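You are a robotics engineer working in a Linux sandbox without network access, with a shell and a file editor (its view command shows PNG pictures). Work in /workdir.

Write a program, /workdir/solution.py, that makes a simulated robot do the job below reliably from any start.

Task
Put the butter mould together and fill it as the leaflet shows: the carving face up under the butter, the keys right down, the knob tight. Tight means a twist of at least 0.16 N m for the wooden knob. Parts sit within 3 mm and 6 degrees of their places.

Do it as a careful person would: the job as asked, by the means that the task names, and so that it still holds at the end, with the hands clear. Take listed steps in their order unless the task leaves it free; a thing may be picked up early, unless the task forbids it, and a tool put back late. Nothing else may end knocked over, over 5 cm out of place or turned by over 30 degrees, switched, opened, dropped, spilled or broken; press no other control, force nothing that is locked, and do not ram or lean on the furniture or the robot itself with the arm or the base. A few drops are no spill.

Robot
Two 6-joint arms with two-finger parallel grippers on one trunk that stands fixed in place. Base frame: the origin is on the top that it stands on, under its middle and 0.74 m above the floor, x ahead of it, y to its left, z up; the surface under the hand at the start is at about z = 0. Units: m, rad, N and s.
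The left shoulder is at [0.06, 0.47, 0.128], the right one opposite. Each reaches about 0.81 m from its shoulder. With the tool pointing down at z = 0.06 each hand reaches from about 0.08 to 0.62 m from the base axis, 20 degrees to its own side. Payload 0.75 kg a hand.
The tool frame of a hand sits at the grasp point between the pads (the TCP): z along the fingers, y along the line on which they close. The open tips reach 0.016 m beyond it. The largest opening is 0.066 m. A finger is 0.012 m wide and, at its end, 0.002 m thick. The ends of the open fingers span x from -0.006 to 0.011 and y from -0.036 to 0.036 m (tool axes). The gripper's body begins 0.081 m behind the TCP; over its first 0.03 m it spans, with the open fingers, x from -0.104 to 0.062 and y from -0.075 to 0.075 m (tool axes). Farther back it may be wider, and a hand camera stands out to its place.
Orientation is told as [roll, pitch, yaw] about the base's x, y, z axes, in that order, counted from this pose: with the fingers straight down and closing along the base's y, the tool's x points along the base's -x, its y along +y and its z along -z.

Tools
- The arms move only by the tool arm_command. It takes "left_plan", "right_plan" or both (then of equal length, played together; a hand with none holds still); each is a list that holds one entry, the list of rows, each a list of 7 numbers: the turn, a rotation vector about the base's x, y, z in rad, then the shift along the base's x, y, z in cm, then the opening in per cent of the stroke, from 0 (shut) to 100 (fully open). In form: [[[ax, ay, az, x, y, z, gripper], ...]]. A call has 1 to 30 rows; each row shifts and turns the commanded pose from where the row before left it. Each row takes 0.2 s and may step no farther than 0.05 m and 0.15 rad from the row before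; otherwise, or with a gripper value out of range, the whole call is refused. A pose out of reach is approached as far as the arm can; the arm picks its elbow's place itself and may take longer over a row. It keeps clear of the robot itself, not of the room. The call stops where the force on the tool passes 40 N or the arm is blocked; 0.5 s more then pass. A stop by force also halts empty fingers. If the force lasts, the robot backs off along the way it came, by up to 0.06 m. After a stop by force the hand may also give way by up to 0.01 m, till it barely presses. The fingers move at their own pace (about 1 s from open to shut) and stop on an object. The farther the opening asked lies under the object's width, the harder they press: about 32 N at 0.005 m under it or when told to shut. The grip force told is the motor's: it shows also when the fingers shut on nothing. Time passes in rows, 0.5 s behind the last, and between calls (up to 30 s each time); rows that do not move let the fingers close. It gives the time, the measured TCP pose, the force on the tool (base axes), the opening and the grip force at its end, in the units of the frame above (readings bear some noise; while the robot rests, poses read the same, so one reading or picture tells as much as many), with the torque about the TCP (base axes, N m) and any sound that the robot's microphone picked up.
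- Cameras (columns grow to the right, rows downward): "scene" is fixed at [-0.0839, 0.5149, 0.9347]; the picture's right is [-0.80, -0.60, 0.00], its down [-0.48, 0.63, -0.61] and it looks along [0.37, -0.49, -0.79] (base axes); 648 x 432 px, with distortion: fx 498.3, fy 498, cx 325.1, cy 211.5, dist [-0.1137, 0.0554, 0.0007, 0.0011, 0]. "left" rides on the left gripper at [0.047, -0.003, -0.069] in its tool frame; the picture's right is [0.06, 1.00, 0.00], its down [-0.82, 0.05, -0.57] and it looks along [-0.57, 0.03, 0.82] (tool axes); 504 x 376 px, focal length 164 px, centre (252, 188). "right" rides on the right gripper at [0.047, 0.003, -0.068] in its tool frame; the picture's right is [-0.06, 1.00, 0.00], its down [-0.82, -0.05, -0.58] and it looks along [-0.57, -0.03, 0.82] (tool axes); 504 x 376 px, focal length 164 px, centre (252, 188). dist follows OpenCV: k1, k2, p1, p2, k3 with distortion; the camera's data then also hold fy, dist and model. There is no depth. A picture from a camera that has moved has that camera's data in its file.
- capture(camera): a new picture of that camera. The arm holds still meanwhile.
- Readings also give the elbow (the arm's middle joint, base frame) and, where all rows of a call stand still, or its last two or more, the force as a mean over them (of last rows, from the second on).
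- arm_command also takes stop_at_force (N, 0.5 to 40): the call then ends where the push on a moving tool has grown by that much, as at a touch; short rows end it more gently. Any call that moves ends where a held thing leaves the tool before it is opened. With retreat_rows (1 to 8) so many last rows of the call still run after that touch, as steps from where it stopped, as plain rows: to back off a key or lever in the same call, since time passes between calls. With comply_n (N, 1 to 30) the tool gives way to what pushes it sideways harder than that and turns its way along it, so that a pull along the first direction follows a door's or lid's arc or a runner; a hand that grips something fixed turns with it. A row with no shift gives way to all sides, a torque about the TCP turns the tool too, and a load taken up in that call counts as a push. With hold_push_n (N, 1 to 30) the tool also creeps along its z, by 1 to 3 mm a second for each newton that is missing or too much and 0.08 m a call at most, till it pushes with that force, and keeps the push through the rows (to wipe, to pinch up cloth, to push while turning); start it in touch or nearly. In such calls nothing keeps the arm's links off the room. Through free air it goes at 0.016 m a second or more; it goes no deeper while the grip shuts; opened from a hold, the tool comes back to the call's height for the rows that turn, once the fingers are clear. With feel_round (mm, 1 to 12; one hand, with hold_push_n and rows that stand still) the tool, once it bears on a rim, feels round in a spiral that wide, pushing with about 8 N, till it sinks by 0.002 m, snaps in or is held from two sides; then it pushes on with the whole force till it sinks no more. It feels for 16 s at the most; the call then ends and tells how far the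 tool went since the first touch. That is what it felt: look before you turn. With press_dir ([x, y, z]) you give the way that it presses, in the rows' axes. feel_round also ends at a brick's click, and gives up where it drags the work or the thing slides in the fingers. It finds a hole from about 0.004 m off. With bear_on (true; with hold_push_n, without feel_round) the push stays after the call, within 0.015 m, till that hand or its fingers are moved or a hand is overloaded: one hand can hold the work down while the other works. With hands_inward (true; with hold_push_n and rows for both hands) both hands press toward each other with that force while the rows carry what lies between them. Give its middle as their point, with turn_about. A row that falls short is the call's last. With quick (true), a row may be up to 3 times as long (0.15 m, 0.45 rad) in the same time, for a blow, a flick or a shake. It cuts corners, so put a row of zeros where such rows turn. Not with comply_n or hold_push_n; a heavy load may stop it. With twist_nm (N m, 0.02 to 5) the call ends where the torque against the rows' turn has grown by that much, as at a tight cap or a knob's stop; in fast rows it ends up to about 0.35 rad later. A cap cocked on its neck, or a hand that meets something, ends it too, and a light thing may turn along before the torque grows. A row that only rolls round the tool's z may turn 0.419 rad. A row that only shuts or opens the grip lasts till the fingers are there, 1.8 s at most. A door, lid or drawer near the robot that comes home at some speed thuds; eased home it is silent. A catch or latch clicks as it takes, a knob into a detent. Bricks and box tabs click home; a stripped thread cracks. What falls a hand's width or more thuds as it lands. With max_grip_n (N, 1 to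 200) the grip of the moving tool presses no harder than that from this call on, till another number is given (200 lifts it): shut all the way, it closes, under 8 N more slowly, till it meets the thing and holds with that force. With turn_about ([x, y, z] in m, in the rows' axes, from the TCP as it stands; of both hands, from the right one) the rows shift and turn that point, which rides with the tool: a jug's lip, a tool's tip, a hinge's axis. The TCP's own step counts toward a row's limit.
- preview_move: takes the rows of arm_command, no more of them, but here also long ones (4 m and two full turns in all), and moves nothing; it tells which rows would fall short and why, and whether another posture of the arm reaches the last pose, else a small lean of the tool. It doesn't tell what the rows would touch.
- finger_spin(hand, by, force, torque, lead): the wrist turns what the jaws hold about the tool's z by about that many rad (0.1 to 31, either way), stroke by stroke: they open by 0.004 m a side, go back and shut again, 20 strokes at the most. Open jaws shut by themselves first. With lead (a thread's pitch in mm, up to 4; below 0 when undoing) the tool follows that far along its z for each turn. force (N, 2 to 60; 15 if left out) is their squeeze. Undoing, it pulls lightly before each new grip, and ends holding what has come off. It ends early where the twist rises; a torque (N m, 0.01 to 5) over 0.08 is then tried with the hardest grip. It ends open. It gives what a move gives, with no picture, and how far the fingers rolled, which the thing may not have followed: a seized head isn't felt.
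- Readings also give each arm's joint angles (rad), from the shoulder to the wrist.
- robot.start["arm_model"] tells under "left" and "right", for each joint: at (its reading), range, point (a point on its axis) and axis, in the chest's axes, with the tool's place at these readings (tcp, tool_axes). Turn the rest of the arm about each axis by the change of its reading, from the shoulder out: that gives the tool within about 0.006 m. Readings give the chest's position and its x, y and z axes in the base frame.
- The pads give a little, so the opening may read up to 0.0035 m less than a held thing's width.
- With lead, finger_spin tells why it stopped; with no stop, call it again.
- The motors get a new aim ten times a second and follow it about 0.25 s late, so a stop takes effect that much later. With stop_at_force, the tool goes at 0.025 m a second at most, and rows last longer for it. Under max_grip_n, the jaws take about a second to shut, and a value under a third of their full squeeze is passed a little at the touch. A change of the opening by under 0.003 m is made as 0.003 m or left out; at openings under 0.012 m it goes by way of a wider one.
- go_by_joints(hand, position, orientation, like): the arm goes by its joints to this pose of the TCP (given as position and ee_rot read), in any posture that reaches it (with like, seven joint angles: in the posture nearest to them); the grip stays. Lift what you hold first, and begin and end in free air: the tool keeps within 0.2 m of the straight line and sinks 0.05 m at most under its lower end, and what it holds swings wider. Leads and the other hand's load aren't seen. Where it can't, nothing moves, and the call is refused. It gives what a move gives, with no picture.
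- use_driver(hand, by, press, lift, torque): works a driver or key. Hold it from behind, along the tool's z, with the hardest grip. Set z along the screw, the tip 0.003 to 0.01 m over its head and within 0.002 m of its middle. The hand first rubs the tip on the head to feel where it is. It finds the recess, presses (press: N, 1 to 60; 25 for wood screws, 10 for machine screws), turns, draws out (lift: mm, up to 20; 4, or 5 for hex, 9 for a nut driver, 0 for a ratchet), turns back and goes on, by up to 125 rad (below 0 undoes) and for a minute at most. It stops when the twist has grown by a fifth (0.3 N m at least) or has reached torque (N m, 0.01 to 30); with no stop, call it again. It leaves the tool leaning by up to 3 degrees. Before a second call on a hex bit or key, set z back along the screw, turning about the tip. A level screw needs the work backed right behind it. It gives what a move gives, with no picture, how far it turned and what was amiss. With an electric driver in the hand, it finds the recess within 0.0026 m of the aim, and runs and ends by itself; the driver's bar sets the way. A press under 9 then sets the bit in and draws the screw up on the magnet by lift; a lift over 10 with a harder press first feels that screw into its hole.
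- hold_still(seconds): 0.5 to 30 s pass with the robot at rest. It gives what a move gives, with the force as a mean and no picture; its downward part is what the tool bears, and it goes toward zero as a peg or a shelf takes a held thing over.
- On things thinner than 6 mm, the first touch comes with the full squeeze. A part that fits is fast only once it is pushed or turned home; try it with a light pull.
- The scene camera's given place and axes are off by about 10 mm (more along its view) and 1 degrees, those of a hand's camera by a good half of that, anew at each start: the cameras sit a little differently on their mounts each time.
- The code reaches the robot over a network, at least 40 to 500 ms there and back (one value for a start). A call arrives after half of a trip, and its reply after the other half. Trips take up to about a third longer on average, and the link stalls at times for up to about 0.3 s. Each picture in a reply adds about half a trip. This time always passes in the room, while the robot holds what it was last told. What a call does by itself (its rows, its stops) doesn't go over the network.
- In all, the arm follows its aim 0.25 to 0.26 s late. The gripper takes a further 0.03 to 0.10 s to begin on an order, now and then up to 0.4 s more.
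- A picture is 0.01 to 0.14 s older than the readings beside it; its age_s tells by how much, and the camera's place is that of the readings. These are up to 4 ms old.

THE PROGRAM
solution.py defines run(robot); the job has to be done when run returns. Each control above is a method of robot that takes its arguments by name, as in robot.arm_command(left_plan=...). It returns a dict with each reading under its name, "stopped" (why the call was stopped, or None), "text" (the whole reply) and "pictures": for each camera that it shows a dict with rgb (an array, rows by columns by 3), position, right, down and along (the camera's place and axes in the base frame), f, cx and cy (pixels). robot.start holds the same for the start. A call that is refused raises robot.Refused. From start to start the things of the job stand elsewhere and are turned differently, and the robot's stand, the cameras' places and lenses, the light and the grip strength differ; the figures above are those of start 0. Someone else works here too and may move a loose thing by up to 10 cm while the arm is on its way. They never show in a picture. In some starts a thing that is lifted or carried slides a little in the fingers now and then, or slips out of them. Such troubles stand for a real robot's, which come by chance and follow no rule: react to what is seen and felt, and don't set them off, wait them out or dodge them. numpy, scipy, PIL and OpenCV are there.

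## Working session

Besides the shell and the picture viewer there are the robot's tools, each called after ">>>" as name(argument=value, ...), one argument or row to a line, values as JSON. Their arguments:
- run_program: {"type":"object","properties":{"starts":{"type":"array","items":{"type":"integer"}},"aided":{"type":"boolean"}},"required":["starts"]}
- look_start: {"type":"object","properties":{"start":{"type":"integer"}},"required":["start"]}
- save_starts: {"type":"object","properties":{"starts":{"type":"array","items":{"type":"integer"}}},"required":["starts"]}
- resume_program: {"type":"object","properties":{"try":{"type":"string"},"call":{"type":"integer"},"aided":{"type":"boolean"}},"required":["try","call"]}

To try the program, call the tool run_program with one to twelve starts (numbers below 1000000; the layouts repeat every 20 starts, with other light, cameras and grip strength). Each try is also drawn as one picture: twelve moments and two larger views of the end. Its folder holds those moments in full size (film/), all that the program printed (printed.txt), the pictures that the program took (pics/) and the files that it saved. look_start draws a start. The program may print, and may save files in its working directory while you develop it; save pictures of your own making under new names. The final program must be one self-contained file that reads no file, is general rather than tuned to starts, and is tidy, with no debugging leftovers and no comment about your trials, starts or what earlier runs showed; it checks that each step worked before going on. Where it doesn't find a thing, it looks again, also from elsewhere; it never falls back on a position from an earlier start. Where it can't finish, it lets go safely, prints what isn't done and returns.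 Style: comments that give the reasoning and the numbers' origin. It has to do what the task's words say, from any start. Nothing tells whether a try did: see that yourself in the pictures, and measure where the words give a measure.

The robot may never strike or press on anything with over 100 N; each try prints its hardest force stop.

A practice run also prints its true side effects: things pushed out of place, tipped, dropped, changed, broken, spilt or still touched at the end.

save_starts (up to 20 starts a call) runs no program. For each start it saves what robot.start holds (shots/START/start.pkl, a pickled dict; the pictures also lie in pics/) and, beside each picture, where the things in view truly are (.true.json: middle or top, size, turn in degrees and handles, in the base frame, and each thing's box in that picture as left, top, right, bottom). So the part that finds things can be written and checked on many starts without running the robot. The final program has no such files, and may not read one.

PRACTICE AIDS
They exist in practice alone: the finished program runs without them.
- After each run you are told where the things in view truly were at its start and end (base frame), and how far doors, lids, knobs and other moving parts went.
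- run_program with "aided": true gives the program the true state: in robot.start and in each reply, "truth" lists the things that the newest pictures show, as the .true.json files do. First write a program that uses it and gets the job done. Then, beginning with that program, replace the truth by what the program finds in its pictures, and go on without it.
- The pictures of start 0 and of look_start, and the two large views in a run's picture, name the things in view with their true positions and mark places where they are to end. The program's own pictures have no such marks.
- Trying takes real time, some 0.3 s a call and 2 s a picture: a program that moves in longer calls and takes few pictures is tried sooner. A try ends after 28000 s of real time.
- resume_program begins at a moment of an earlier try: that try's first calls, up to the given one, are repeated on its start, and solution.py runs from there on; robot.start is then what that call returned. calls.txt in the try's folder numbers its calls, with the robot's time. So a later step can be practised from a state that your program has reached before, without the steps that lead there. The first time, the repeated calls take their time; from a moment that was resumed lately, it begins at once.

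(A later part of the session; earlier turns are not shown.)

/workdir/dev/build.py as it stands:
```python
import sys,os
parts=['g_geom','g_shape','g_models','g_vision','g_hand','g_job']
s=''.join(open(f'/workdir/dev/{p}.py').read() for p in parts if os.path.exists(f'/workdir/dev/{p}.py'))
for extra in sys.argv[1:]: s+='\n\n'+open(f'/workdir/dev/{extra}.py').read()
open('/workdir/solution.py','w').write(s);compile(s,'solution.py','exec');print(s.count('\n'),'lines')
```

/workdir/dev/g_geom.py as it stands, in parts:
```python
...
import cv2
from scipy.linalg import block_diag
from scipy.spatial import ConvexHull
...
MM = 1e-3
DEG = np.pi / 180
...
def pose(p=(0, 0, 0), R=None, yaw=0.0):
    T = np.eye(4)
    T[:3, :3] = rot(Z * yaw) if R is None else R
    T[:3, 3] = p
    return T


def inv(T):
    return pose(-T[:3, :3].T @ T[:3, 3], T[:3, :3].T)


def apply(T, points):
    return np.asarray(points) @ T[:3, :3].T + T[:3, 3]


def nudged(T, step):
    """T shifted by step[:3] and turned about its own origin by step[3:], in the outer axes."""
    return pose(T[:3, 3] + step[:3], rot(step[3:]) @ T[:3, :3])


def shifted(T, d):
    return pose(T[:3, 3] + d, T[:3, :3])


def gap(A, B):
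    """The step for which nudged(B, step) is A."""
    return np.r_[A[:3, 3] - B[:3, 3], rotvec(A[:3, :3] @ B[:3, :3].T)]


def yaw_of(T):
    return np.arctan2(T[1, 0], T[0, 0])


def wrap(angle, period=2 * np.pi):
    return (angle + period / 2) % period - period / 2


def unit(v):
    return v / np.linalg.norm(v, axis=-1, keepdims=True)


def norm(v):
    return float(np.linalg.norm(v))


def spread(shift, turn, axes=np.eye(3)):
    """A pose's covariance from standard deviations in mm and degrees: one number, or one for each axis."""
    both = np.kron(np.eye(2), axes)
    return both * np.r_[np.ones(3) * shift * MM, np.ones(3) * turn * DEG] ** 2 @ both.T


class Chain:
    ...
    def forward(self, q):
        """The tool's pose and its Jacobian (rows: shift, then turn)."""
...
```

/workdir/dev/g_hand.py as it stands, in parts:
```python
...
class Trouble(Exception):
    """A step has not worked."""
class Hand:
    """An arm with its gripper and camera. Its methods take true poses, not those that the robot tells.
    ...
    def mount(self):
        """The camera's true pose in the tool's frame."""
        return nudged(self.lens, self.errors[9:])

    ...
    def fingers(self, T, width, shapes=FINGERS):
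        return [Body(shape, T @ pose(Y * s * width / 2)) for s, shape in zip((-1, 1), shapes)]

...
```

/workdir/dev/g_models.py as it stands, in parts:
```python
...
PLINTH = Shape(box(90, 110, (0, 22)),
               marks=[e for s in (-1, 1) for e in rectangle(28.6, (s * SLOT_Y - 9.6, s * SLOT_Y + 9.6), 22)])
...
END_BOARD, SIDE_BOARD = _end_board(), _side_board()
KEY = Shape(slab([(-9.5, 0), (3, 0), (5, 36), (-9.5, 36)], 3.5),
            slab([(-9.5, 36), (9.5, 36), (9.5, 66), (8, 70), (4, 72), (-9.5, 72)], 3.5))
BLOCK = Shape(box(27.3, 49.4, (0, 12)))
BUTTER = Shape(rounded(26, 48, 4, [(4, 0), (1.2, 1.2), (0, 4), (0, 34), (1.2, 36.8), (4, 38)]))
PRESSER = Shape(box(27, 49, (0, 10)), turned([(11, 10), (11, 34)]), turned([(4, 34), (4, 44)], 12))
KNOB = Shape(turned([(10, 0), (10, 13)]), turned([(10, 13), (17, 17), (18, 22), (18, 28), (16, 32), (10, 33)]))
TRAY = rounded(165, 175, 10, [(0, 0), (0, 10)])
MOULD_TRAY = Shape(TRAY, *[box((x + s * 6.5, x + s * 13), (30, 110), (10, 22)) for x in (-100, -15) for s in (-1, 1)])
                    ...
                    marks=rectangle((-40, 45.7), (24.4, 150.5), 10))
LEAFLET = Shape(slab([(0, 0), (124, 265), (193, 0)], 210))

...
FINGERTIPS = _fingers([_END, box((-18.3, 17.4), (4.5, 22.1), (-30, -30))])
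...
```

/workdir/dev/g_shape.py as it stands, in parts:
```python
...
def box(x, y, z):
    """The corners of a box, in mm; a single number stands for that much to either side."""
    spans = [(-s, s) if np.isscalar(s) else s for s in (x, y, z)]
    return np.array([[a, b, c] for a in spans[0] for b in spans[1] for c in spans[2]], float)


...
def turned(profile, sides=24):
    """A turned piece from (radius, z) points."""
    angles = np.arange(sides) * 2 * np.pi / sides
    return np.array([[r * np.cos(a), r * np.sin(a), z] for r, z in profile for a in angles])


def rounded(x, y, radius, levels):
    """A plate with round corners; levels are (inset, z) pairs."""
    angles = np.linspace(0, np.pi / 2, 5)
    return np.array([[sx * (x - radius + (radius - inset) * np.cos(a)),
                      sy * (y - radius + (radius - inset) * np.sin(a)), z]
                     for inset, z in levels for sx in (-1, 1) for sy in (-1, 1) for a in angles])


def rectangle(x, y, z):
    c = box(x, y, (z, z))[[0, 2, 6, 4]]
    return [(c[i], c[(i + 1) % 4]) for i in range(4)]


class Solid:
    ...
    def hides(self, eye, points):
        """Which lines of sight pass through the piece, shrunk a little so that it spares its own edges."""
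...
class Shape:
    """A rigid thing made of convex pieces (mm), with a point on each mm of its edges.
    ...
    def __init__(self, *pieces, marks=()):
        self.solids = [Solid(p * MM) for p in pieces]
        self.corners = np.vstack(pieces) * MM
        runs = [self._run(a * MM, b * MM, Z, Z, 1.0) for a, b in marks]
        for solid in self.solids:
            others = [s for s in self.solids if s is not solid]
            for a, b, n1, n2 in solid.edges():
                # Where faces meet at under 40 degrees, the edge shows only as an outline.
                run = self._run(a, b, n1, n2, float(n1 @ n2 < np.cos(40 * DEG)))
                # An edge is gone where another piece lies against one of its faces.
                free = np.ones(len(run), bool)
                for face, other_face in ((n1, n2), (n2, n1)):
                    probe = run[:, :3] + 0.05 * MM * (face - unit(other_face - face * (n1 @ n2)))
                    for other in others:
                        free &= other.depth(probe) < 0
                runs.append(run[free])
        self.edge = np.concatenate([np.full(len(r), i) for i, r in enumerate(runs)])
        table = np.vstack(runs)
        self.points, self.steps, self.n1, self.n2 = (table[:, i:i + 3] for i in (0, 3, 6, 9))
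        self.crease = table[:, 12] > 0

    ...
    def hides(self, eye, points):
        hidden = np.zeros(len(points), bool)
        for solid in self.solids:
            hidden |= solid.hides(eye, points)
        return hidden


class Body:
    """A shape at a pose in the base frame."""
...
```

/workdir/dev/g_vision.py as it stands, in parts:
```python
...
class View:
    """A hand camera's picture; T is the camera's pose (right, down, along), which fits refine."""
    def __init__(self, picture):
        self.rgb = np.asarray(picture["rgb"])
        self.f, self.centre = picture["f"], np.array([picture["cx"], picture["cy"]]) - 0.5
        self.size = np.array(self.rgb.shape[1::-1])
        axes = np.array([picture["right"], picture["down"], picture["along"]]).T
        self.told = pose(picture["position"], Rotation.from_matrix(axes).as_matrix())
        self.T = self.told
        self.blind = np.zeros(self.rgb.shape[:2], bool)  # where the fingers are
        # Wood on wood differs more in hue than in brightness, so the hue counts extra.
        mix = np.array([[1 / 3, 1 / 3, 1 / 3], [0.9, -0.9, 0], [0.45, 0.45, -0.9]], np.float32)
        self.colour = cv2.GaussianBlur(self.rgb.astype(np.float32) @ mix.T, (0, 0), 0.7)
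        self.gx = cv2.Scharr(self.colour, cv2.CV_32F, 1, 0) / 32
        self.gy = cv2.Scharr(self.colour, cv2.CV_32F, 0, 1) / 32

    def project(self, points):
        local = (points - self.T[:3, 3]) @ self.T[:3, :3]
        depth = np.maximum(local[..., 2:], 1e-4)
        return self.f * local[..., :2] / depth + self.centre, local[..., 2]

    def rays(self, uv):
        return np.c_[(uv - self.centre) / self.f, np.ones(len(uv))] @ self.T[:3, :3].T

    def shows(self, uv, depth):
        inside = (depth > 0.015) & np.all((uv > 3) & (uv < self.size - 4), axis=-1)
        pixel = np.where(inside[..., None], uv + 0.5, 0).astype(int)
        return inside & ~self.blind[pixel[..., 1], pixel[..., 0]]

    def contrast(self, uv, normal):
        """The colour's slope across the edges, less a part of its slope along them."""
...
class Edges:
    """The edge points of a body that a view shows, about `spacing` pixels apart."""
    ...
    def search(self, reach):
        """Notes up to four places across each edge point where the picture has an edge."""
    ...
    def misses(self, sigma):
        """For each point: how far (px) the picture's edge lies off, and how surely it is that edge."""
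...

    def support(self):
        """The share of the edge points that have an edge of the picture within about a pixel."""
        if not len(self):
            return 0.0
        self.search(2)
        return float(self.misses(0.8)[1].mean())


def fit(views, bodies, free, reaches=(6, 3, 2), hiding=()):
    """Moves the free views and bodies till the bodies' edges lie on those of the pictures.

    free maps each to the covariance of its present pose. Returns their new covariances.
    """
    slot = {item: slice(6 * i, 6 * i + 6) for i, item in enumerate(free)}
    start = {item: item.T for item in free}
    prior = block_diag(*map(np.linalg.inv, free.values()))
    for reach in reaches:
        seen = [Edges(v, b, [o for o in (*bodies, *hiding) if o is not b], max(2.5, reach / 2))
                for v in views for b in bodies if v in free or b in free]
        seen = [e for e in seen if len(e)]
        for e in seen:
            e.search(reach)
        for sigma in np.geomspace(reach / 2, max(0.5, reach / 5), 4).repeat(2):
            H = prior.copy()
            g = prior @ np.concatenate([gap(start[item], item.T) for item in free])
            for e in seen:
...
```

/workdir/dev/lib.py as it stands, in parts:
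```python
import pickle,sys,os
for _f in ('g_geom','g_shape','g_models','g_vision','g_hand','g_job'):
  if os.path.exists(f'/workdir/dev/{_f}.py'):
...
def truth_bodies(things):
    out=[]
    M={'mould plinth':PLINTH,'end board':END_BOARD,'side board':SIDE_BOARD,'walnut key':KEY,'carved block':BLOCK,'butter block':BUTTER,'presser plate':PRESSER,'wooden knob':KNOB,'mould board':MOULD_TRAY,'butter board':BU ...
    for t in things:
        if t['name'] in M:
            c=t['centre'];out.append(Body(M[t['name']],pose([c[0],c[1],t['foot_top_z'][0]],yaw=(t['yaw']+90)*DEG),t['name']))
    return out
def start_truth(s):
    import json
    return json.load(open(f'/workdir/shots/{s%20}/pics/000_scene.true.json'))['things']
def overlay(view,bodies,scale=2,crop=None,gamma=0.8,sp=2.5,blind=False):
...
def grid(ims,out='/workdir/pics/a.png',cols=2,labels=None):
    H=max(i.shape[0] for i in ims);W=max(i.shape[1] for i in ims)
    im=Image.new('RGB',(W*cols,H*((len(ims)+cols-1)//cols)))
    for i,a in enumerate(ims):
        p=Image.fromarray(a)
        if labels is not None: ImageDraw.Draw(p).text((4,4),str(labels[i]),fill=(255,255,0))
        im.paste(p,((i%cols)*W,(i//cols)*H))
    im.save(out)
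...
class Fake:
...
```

View /workdir/pics/a.png

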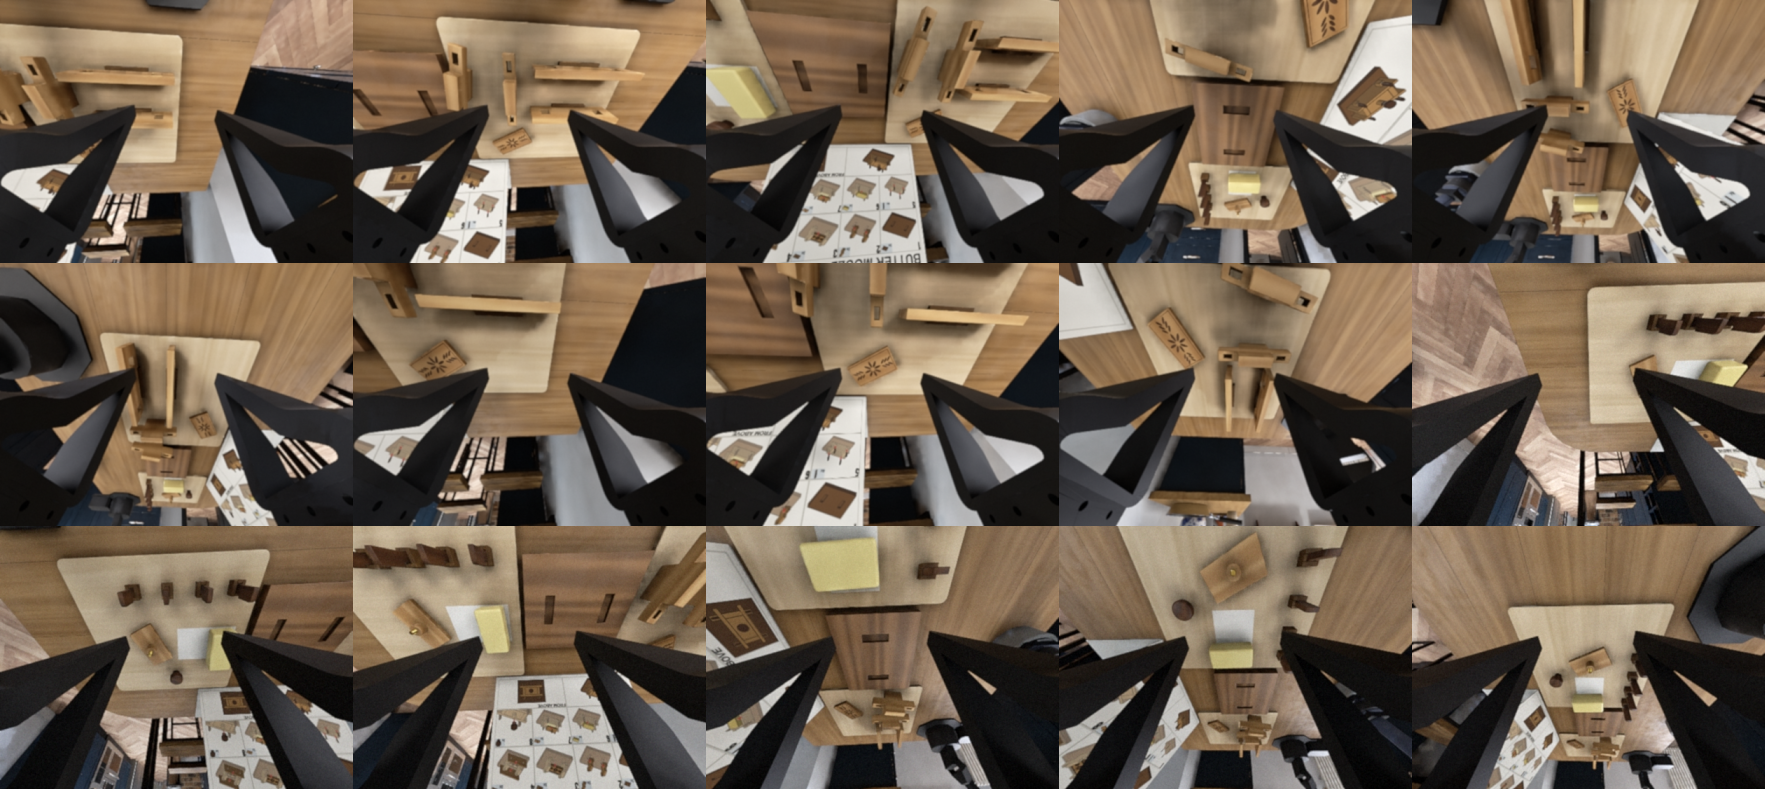

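```bash
cd /workdir && python3 - <<'E'
s=open('dev/g_vision.py').read()
s=s.replace('''    def support(self):
        """The share of the edge points that have an edge of the picture within about a pixel."""
        if not len(self):
            return 0.0
        self.search(2)
        return float(self.misses(0.8)[1].mean())
''','''
def support(views, bodies, hiding=()):
    """The share of the bodies' edge points that have an edge of the picture within about a pixel."""
    sure = [np.zeros(10)]  # a handful of points proves nothing
    for view in views:
        for body in bodies:
            edges = Edges(view, body, [o for o in (*bodies, *hiding) if o is not body])
            if len(edges):
                edges.search(2)
                sure.append(edges.misses(0.8)[1])
    return float(np.concatenate(sure).mean())
''')
s=s.replace("def fit(views, bodies, free, reaches=(6, 3, 2), hiding=()):","def fit(views, bodies, free, reach=6, hiding=(), shake=None):")
s=s.replace('''Returns their new covariances.
''','''reach is how far off (px) the edges may
    lie. With shake, a random generator, the fit sets out from a random pose. Returns the new covariances.
''')
s=s.replace('''    for reach in reaches:
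''','''    if shake is not None:
        for item, doubt in free.items():
            item.T = nudged(item.T, shake.multivariate_normal(np.zeros(6), doubt))
    for reach in np.geomspace(max(reach, 2), 2, int(np.log2(max(reach, 2)) + 0.5)):
''')
s+='''

def likely_poses(shape, views, centre, radius, z, yaws, slack, count=4):
    """The best upright poses of a shape within radius of centre, by how its upper rims match edges.

    The pictures are laid onto the level of each rim, where only things of that height line up in all.
    slack is how many cells an edge may lie off.
    """
    cell, turns = 2 * MM, 12
    rim = np.flatnonzero(((shape.n1[:, 2] > 0.6) != (shape.n2[:, 2] > 0.6)) | (shape.n1 == shape.n2).all(1))
    rim = rim[np.abs(shape.steps[rim, 2]) < 1e-9]
    rim = rim[::max(1, len(rim) // 150)]
    margin = int(np.linalg.norm(shape.points[:, :2], axis=1).max() / cell) + 2
    inner = int(radius / cell)
    axis = np.arange(-inner - margin, inner + margin + 1) * cell
    evidence = {}
    for level in np.unique(shape.points[rim, 2].round(4)):
        ground = np.dstack(np.broadcast_arrays(centre[0] + axis[:, None], centre[1] + axis, z + level))
        total, weight = np.full((turns, *ground.shape[:2]), 0.05), 0.25
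        for view in views:
            uv, depth = view.project(ground)
            shown = view.shows(uv, depth)
            along_x, along_y = (view.project(ground + d * MM)[0] - uv for d in (X, Y))
            weight = weight + shown
            for k, angle in enumerate(np.arange(turns) * np.pi / turns):
                way = np.cos(angle) * along_x + np.sin(angle) * along_y
                c = view.contrast(uv, unit(way[..., ::-1] * [1, -1] + 1e-9)) * shown
                total[k] += cv2.dilate(c ** 2 / (c ** 2 + 6.0 ** 2), np.ones((2 * slack + 1,) * 2))
        evidence[level] = (total / weight).astype(np.float32)
    scores = np.zeros((len(yaws), 2 * inner + 1, 2 * inner + 1), np.float32)
    for score, yaw in zip(scores, yaws):
        for point, step in zip(apply(pose(yaw=yaw), shape.points[rim]), shape.steps[rim]):
            k = round((np.arctan2(step[1], step[0]) + yaw) * turns / np.pi) % turns
            i, j = margin + np.round(point[:2] / cell).astype(int)
            score += evidence[point[2].round(4)][k, i:i + len(score), j:j + len(score)]
    poses = []
    for _ in range(count):
        k, i, j = np.unravel_index(scores.argmax(), scores.shape)
        poses.append(pose([centre[0] + (i - inner) * cell, centre[1] + (j - inner) * cell, z], yaw=yaws[k]))
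        scores[:, max(i - 5, 0):i + 6, max(j - 5, 0):j + 6] = 0
    return poses
'''
open('dev/g_vision.py','w').write(s)
E
cat >> dev/g_hand.py <<'E'

    def mask(self, view):
        """Marks where the fingers hide the room."""
        v, u = np.mgrid[2:view.size[1]:4, 2:view.size[0]:4]
        mount, was, view.T = self.mount, view.T, self.mount
        far = mount[:3, 3] + 0.2 * view.rays(np.c_[u.ravel(), v.ravel()])
        view.T = was
        hidden = np.any([f.hides(mount[:3, 3], far) for f in self.fingers(np.eye(4), view.width)], axis=0)
        hidden = cv2.resize(hidden.reshape(u.shape).astype(np.float32), tuple(view.size)) > 0.3
        hidden[320:] = True  # the fingers' carriage
        view.blind = cv2.dilate(hidden.astype(np.uint8), np.ones((5, 5))) > 0

    def find_mount(self, views, shake):
        """Finds how the camera sits, from where it sees the open fingers."""
        # The room changes from picture to picture, so the brightest of each pixel leaves only them dark.
        grey = np.sort([v.rgb.mean(2) for v in views], axis=0)[-2].clip(0, 110)
        view = copy.copy(views[0])
        view.load(np.dstack([grey] * 3))
        tips, tries = self.fingers(np.eye(4), view.width, FINGERTIPS), []
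        for attempt in range(8):
            view.T = self.lens
            doubt = fit([view], tips, {view: self.doubt[9:, 9:]}, 24, shake=shake if attempt else None)[view]
            tries.append((support([view], tips), view.T, doubt))
        score, T, doubt = max(tries, key=lambda t: t[0])
        self.errors[9:], self.doubt[9:, 9:] = gap(T, self.lens), doubt + spread(0.4, 0.15)
        return score

    def expect(self, view):
        """Puts the view where the errors say it is. Returns how it depends on them, and its covariance."""
        tool, J = self.chain.forward(view.q + self.errors[:6])
        view.T = shifted(tool, self.errors[6:9]) @ self.mount
        J[:3] += np.cross(J[3:].T, tool[:3, :3] @ self.mount[:3, 3]).T
        H = np.c_[J, np.eye(6, 3), np.kron(np.eye(2), tool[:3, :3])]
        return H, H @ self.doubt @ H.T + spread(0.5, 0.15)

    def learn(self, view, doubt):
        """Corrects the errors by the view's fitted pose, which has this covariance (a Kalman step)."""
        seen = view.T
        H, expected = self.expect(view)
        gain = self.doubt @ H.T @ np.linalg.inv(expected)
        self.errors = self.errors + gain @ gap(seen, view.T)
        self.doubt = self.doubt - gain @ (expected - doubt) @ gain.T
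        # The errors drift with posture and load, so old pictures must slowly lose their say.
        self.doubt[:9, :9] += self.JOINT_DOUBT * 0.015 ** 2
        view.T = seen
        self.leftover = gap(seen @ inv(self.mount), self.tool(view.q))
E
python3 - <<'E'
s=open('/workdir/dev/g_vision.py').read()
old=s[s.index('        self.rgb = np.asarray(picture["rgb"])'):s.index('    def project')]
new='''        self.f, self.centre = picture["f"], np.array([picture["cx"], picture["cy"]]) - 0.5
        axes = np.array([picture["right"], picture["down"], picture["along"]]).T
        self.T = self.told = pose(picture["position"], Rotation.from_matrix(axes).as_matrix())
        self.load(np.asarray(picture["rgb"]))

    def load(self, rgb):
        self.rgb, self.size = rgb, np.array(rgb.shape[1::-1])
        self.blind = np.zeros(rgb.shape[:2], bool)  # where the fingers are
        # Wood on wood differs more in hue than in brightness, so the hue counts extra.
        mix = np.array([[1 / 3, 1 / 3, 1 / 3], [0.9, -0.9, 0], [0.45, 0.45, -0.9]], np.float32)
        colour = cv2.GaussianBlur(rgb.astype(np.float32) @ mix.T, (0, 0), 0.7)
        self.gx = cv2.Scharr(colour, cv2.CV_32F, 1, 0) / 32
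        self.gy = cv2.Scharr(colour, cv2.CV_32F, 0, 1) / 32

'''
open('/workdir/dev/g_vision.py','w').write(s.replace(old,new))
s=open('/workdir/dev/g_geom.py').read()
open('/workdir/dev/g_geom.py','w').write("import copy\n\nimport cv2\nimport numpy as np\n"+s[s.index('from scipy.linalg'):])
E
cat >> dev/lib.py <<'E'
def survey_data(run):
    P=pickle.load(open(f'/workdir/runs/{run}/log.pkl','rb'));H={s:Hand(Fake(P['start']),s) for s in('left','right')};V={'left':[],'right':[]}
    for e in P['log']:
        T=e['told'];v=View(dict(rgb=e['rgb'],f=e['f'],cx=252,cy=188,position=T[:3,3],right=T[:3,0],down=T[:3,1],along=T[:3,2]));v.q=e['q'];v.width=0.066;v.hand=H[e['side']];V[e['side']].append(v);H[e['side']].lenses=[e['lens']]
    return P,H,V
E
cat > dev/t5.py <<'E'
exec(open('/workdir/dev/lib.py').read())
ims=[];M=pickle.load(open('dev/mounts.pkl','rb'))
for s in range(10):
    P,H,V=survey_data(f'013_start{s}')
    for k,h in H.items():
        sc=h.find_mount(V[k],np.random.default_rng(0));print(s,k,round(sc,2),h.errors[9:12]*1000,h.errors[12:]/DEG,gap(h.mount,M[s,k])*1000 if (s,k) in M else '')
        v=V[k][1];h.mask(v);v.T=h.mount;b=v.blind;v.blind=b*False;a=overlay(v,h.fingers(np.eye(4),0.066,FINGERTIPS),0.7);ims.append(np.where(cv2.resize(b.astype(np.uint8),a.shape[1::-1])[...,None],a//2+np.array([70,0,0],np.uint8),a))
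print(np.sqrt(np.diag(h.doubt)[9:])*1000)
grid(ims,cols=5)
E
time OMP_NUM_THREADS=1 python3 dev/t5.py
```

```text
0 left 0.52 [4.07 5.15 1.09] [ 0.58  0.23 -0.73] 
0 right 0.5 [ 6.52  5.52 -5.37] [-0.35  0.51 -0.18] 
1 left 0.51 [ 1.27 -3.65  7.95] [-0.15  0.73 -0.13] [-0.43 -0.5   0.85  2.66  1.21 -2.24]
1 right 0.48 [2.   0.78 7.38] [0.12 0.31 0.12] [-0.24  0.84 -0.32 -0.93  1.12 21.43]
2 left 0.49 [6.34 3.32 5.65] [ 0.32  0.24 -0.4 ] 
2 right 0.52 [ 1.09  5.72 -1.54] [-0.75  0.2  -0.05] 
3 left 0.52 [-7.01 -7.22  8.46] [0.34 0.59 0.26] 
3 right 0.51 [ 4.64  2.73 -9.41] [0.12 0.41 0.02] 
4 left 0.51 [-2.68 -7.51  7.63] [ 0.42 -0.13  0.23] 
4 right 0.51 [-0.84 -5.56  1.68] [-0.28 -0.01  0.19] 
5 left 0.52 [-0.92  6.52  6.07] [ 0.02 -0.46 -0.14] 
5 right 0.51 [ 0.56  1.73 -0.18] [0.12 0.18 0.06] 
6 left 0.47 [ 5.4  -0.65  6.87] [ 0.13  0.41 -0.08] 
6 right 0.51 [-8.31  2.88  2.71] [-0.23  0.5   0.48] 
7 left 0.51 [-12.63   6.57   1.98] [ 0.2   0.3  -0.46] 
7 right 0.51 [ 3.22 -1.25 -7.13] [-0.41 -0.22 -0.19] 
8 left 0.49 [-3.1   0.48  1.3 ] [-0.05 -0.04 -0.33] 
8 right 0.52 [-8.65  0.89 12.23] [0.38 0.46 0.08] 
9 left 0.52 [-10.66   5.28   2.17] [-0.01 -0.1   0.43] 
9 right 0.51 [-9.11  5.68  4.22] [-0.23  0.4   0.55] 
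[0.42 0.52 0.43 4.29 3.35 3.23]
real	0m7.769s
user	0m7.564s
sys	0m0.145s
```

View /workdir/pics/a.png

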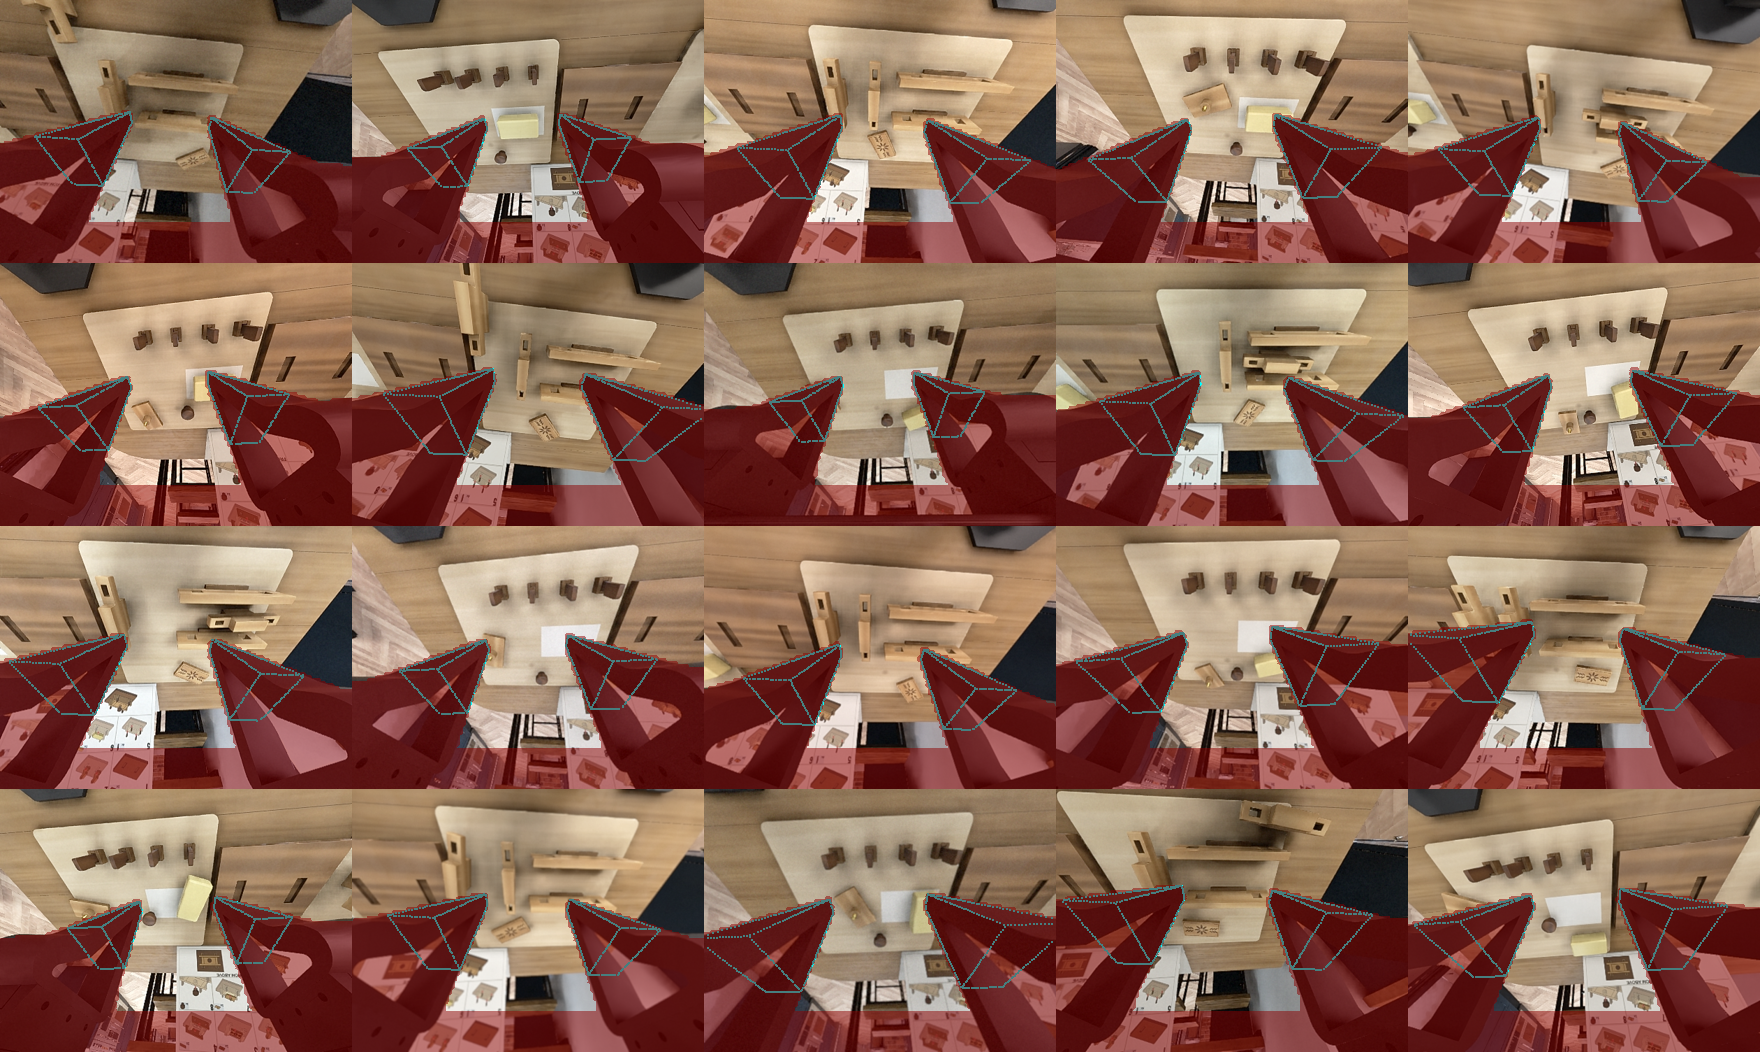

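```bash
cd /workdir && python3 - <<'E'
s=open('dev/g_models.py').read()
old=s[s.index('TRAY = rounded'):s.index('LEAFLET =')]
new='''# One tray holds the side boards between rails; the other has holders for the keys and a sheet of paper.
RAILS = [(-100, 70), (-15, 70)]
HOLDERS = [(-112.3, y) for y in (125.3, 65.3, 5.3, -54.7)]
_TRAY = rounded(165, 175, 10, [(0, 0), (0, 10)])
MOULD_TRAY = Shape(_TRAY, *[box((x + s * 6.5, x + s * 13), (y - 40, y + 40), (10, 22))
                            for x, y in RAILS for s in (-1, 1)])
BUTTER_TRAY = Shape(_TRAY, *[box((x - 15.2, x + 8.7), (y - 9.7, y + 9.7), (10, 32)) for x, y in HOLDERS],
                    marks=rectangle((-40, 45.7), (24.4, 150.5), 10))
'''
s=s.replace(old,new).replace("(125.3, 65.3, 5.3, -54.7)","(125.1, 65.1, 5.1, -54.9)")
s=s.replace("PRESSER = Shape(box(27, 49, (0, 10)), turned([(11, 10), (11, 34)])","PRESSER = Shape(box(27, 49, (0, 10.8)), turned([(11, 10.8), (11, 34)])")
s=s.replace("(5, 36), (-9.5, 36)]","(5, 35), (-9.5, 35)]").replace("[(-9.5, 36), (9.5, 36), (9.5, 66)","[(-9.5, 35), (9.5, 35), (9.5, 66.5)")
open('dev/g_models.py','w').write(s)
E
cat > dev/g_bench.py <<'E'


# ---------------------------------------------------------------- where everything is

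STANDING = spread([4, 4, 0.01], [0.01, 0.01, 3])  # a thing that stands flat at a known height
LYING = spread([5, 5, 3], [1.5, 1.5, 5])  # a loose thing, which may also rest on a tray's edge
MATCH = 0.5  # right fits have a support of 0.6 to 0.9, wrong ones under 0.4
TRAY_TOP = 10 * MM
# Places (x, distance to the hand's own side, z, yaw) from which a hand sees all of its half of the table.
OUTLOOKS = [(0.32, 0.10, 0.22, 0), (0.33, 0.12, 0.19, -90), (0.33, 0.22, 0.19, 90), (0.39, 0.25, 0.19, 0),
            (0.27, 0.27, 0.20, 0), (0.36, 0.28, 0.19, -90), (0.36, 0.46, 0.19, -90), (0.40, 0.42, 0.19, 0),
            (0.27, 0.46, 0.20, 0)]


class Bench:
    """The things on the table, and the hands whose cameras keep track of them."""

    def __init__(self, robot):
        self.left, self.right = self.hands = Hand(robot, "left"), Hand(robot, "right")
        self.bodies = []
        self.shake = np.random.default_rng(0)

    def add(self, shape, T, name):
        self.bodies.append(Body(shape, T, name))
        return self.bodies[-1]

    def register(self, hand, view, unsure=(), hiding=()):
        """Finds the view's true pose from the things that it shows, and lets the hand learn from it."""
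        known = [b for b in self.bodies if b not in unsure and b not in hiding]
        expected = hand.expect(view)[1]
        told, sigma = view.T, np.sqrt(np.diag(expected))
        reach = 3 + 2.5 * view.f * (sigma[3:].max() + sigma[:3].max() / 0.2)
        tries = []
        for attempt in range(1 if reach < 12 else 6):
            view.T = told
            doubt = fit([view], known, {view: expected}, min(reach, 24), [*unsure, *hiding],
                        self.shake if attempt else None)[view]
            tries.append((support([view], known, [*unsure, *hiding]), view.T, doubt))
        view.score, view.T, doubt = max(tries, key=lambda t: t[0])
        if view.score < MATCH:
            view.T = told
            return False
        hand.learn(view, doubt)
        return True

    def find(self, shape, views, centre, radius, yaws, levels, doubt=LYING, ignore=None):
        """The best match for a shape that runs into no known thing, with its support."""
        others = [b for b in self.bodies if b is not ignore]
        best = 0.0, None
        for z in levels:
            for T in likely_poses(shape, views, centre, radius, z, yaws, 1):
                body = Body(shape, T)
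                fit(views, [body], {body: doubt}, 5, others)
                if all(clearance(body, other) > -4 * MM for other in others):
                    best = max(best, (support(views, [body], others), body.T), key=lambda t: t[0])
        return best

    def find_plinth(self, views):
        """The first fix, made while the cameras' poses are still several degrees off."""
        tries = []
        for hand in self.hands:
            for view in views[hand][:2]:
                expected = hand.expect(view)[1]
                told = view.T
                for T in likely_poses(PLINTH, [view], (0.33, 0), 0.2, 0, np.arange(-20, 21, 5) * DEG, 3, 3):
                    view.T, body = told, Body(PLINTH, T)
                    fit([view], [body], {view: expected, body: STANDING * 10 ** 2}, 16)
                    tries.append((support([view], [body]), body.T))
        score, T = max(tries, key=lambda t: t[0])
        if score < MATCH:
            raise Trouble("the plinth was not found")
        self.plinth = self.add(PLINTH, T, "plinth")

    def map_table(self, views):
        for hand in self.hands:
            hand.find_mount(views[hand], self.shake)
            for view in views[hand]:
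                hand.mask(view)
        first_doubt = {hand: hand.doubt.copy() for hand in self.hands}
        self.find_plinth(views)
        self.trays = []
        for hand, shape in zip(self.hands, (MOULD_TRAY, BUTTER_TRAY)):
            good = [v for v in views[hand][:2] if self.register(hand, v)]
            score, T = self.find(shape, good, apply(self.plinth.T, hand.sign * 0.3 * Y), 0.1,
                                 yaw_of(self.plinth.T) + np.arange(-10, 11) * DEG, [0], STANDING)
            if score < 0.4:
                raise Trouble(f"the {hand.side} tray was not found")
            self.trays.append(self.add(shape, T, "tray"))
        self.sides = [self.add(SIDE_BOARD, self.trays[0].T @ pose(np.r_[p, 10] * MM), "side board") for p in RAILS]
        self.keys = [self.add(KEY, self.trays[1].T @ pose(np.r_[p, 10] * MM), "key") for p in HOLDERS]
        self.leaflet = Body(LEAFLET, self.plinth.T @ pose(0.2 * X), "leaflet")
        every = views[self.left] + views[self.right]
        for second in (False, True):
            for hand in self.hands:
                hand.doubt = first_doubt[hand].copy() if second else hand.doubt
                for view in views[hand]:
                    self.register(hand, view)
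            good = [v for v in every if v.score >= MATCH]
            fit(good, self.bodies, {**{v: spread(1, 0.3) for v in good}, **{b: STANDING for b in self.bodies[1:]}}, 4)
            if not second:
                self.find_loose(views)
        fit(good, [self.leaflet], {self.leaflet: spread([10, 20, 0.01], [0.01, 0.01, 2])}, 16, self.bodies)

    def find_loose(self, views):
        found = []
        for name, shape, side in (("end board", END_BOARD, 0), ("end board", END_BOARD, 0), ("carved block", BLOCK, 0),
                                  ("butter", BUTTER, 1), ("presser", PRESSER, 1), ("knob", KNOB, 1)):
            good = [v for v in views[self.hands[side]] if v.score >= MATCH]
            score, T = self.find(shape, good, self.trays[side].T[:3, 3], 0.26, yaws_of(shape), (0, TRAY_TOP))
            found.append(self.add(shape, T, name))
            found[-1].score = score
        *self.ends, self.block, self.butter, self.presser, self.knob = found


def yaws_of(shape):
    return [0.0] if shape is KNOB else np.arange(-90, 90, 4) * DEG
E
cat >> dev/g_shape.py <<'E'


def clearance(a, b):
    """About how far apart two bodies are; below zero, how deep they run into each other."""
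    apart = norm(apply(a.T, a.shape.centre) - apply(b.T, b.shape.centre)) - a.shape.radius - b.shape.radius
    if apart > 0.03:
        return apart
    return -max(p.depth(apply(q.T, q.shape.points[::3])).max() for p, q in ((a, b), (b, a)))
E
python3 - <<'E'
s=open('/workdir/dev/g_shape.py').read()
s=s.replace('''        self.corners = np.vstack(pieces) * MM
''','''        corners = np.vstack(pieces) * MM
        self.centre = (corners.min(0) + corners.max(0)) / 2
        self.radius = np.linalg.norm(corners - self.centre, axis=1).max()
''').replace('''        self.edge = np.concatenate([np.full(len(r), i) for i, r in enumerate(runs)])
''','')
open('/workdir/dev/g_shape.py','w').write(s)
E
sed -i "s/'g_hand','g_job'/'g_hand','g_bench','g_job'/" dev/lib.py dev/build.py
cat > dev/t9.py <<'E'
exec(open('/workdir/dev/lib.py').read())
import time
for s in map(int,sys.argv[1:]):
    P,H,V=survey_data(f'013_start{s}');t=time.time()
    B=Bench(Fake(P['start']));B.left,B.right=B.hands=H['left'],H['right']
    views={H[k]:[V[k][i] for i in(2,3,8,7,1,4,5,6,0)] for k in H}
    try: B.map_table(views)
    except Trouble as e: print(s,e);continue
    TB=truth_bodies(start_truth(s));A=TB[0].T@inv(B.plinth.T)
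    o=f'{s} {time.time()-t:.0f}s plinth {gap(B.plinth.T,TB[0].T)[[0,1,5]]*1000} views {np.min([v.score for k in V for v in V[k]]):.2f} {np.median([v.score for k in V for v in V[k]]):.2f} leaf {(A@B.leaflet.T)[:2,3]*1000-[0,TB[0].T[1,3]*1000]}\n  '
    for b in B.bodies[-6:]:
        T=A@b.T;tb=min([t for t in TB if t.shape is b.shape],key=lambda t:norm(t.T[:3,3]-T[:3,3]));d=(T[:3,3]-tb.T[:3,3])*1000
        o+=f" {b.name[:4]} {b.score:.2f} {d[0]:.1f},{d[1]:.1f},{d[2]:.1f},{wrap(yaw_of(T)-yaw_of(tb.T),np.pi)/DEG:.1f}°"
    print(o,flush=True)
    pickle.dump(([(v.rgb,v.T,v.blind,v.f) for k in V for v in V[k]],[(b.name,b.T) for b in B.bodies]),open(f'/tmp/sv{s}.pkl','wb'))
E
export OMP_NUM_THREADS=1; (python3 dev/t9.py 0 1 2 3 4 > /tmp/a.txt 2>&1 &  python3 dev/t9.py 5 6 7 8 9 > /tmp/b.txt 2>&1; wait); cat /tmp/a.txt /tmp/b.txt
```

```text
0 49s plinth [-5.69 -1.53 -7.68] views 0.75 0.82 leaf [546.03  22.92]
   end  0.78 -0.0,-0.5,0.2,0.7° end  0.79 -0.2,-0.2,1.5,0.6° carv 0.80 0.6,0.7,-0.2,-0.0° butt 0.86 1.4,-0.4,-0.1,0.1° pres 0.81 0.8,-1.2,0.6,0.2° knob 0.82 1.8,-0.8,-1.5,1.9°
1 48s plinth [ 15.28 -10.39 -59.01] views 0.79 0.84 leaf [544.01   6.55]
   end  0.84 -0.0,0.4,0.0,-0.0° end  0.84 0.0,0.5,0.1,-0.0° carv 0.84 0.2,0.8,-0.3,-0.3° butt 0.85 1.0,-0.2,-0.1,0.2° pres 0.83 0.2,-1.2,0.6,-0.1° knob 0.84 1.9,-0.6,-0.8,0.0°
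2 47s plinth [-11.57   0.15  28.04] views 0.76 0.81 leaf [542.67  -0.38]
   end  0.81 0.4,0.3,-0.1,-0.1° end  0.81 0.4,0.1,-0.2,-0.0° carv 0.82 1.1,-0.1,-1.7,-0.0° butt 0.86 0.8,-0.3,-0.3,0.1° pres 0.80 0.8,-1.5,0.4,0.2° knob 0.84 1.5,-0.5,-0.8,59.5°
3 45s plinth [-11.38   3.23 -30.77] views 0.78 0.81 leaf [542.78  -0.25]
   end  0.83 0.2,0.5,0.1,0.0° end  0.83 0.2,0.5,0.1,0.0° carv 0.84 0.8,0.6,0.1,0.1° butt 0.85 1.3,0.1,0.3,-0.1° pres 0.79 0.1,-1.3,0.7,-0.3° knob 0.81 1.3,-0.4,-0.9,2.7°
4 49s plinth [ 3.68 -4.76 20.72] views 0.79 0.83 leaf [542.79  -0.41]
   end  0.82 0.1,0.3,0.2,-0.0° end  0.83 0.1,0.3,0.2,-0.0° carv 0.84 0.6,0.6,-0.1,0.1° butt 0.86 0.5,-0.6,-0.0,0.1° pres 0.83 0.7,-1.1,0.5,0.0° knob 0.83 1.6,-0.9,-1.1,-6.1°
5 47s plinth [ 2.42 16.53 23.43] views 0.79 0.82 leaf [542.58  -0.1 ]
   end  0.84 -0.1,1.3,0.2,0.4° end  0.84 0.0,1.1,0.6,0.4° carv 0.86 0.4,0.9,-0.6,-0.7° butt 0.84 1.3,-2.6,7.3,0.9° pres 0.81 0.1,-0.8,0.1,-0.0° knob 0.81 1.8,-0.2,-1.2,-2.0°
6 49s plinth [  7.69  -7.87 -41.53] views 0.75 0.81 leaf [542.4   -0.11]
   end  0.81 -0.2,0.3,0.1,0.1° end  0.81 -0.2,0.3,0.0,0.1° carv 0.83 0.9,0.8,-0.4,0.1° butt 0.77 1.3,0.2,0.0,0.4° pres 0.80 0.7,-0.8,0.9,-0.5° knob 0.80 2.5,-0.8,-2.0,1.6°
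7 45s plinth [ 4.26 -2.25 15.72] views 0.80 0.83 leaf [542.61   0.  ]
   end  0.80 0.2,0.4,-0.1,-0.0° end  0.83 0.2,0.3,0.3,0.0° carv 0.84 0.5,0.9,-0.0,0.0° butt 0.85 0.1,-0.5,0.1,-0.4° pres 0.83 0.3,-1.1,1.0,-0.0° knob 0.84 0.6,-1.3,-0.8,-49.3°
8 44s plinth [  9.58   0.65 -30.7 ] views 0.72 0.78 leaf [542.22   0.12]
   end  0.77 0.2,-0.3,-0.1,0.0° end  0.77 0.2,-0.2,-0.2,0.0° carv 0.81 -0.1,0.2,-0.0,0.3° butt 0.83 0.1,0.6,0.2,-0.2° pres 0.76 -0.1,-0.3,0.3,-0.4° knob 0.78 1.6,0.1,-1.5,-36.5°
9 47s plinth [ 0.35  5.49 22.33] views 0.67 0.79 leaf [541.44  -1.83]
   end  0.80 0.4,-0.3,-0.6,-1.7° end  0.80 0.4,-0.2,-0.6,-1.7° carv 0.80 1.9,-4.8,-0.9,-2.1° butt 0.84 1.1,-0.7,-0.1,0.0° pres 0.81 -1.0,-1.1,0.7,0.1° knob 0.83 0.2,-1.5,-1.0,29.9°
```

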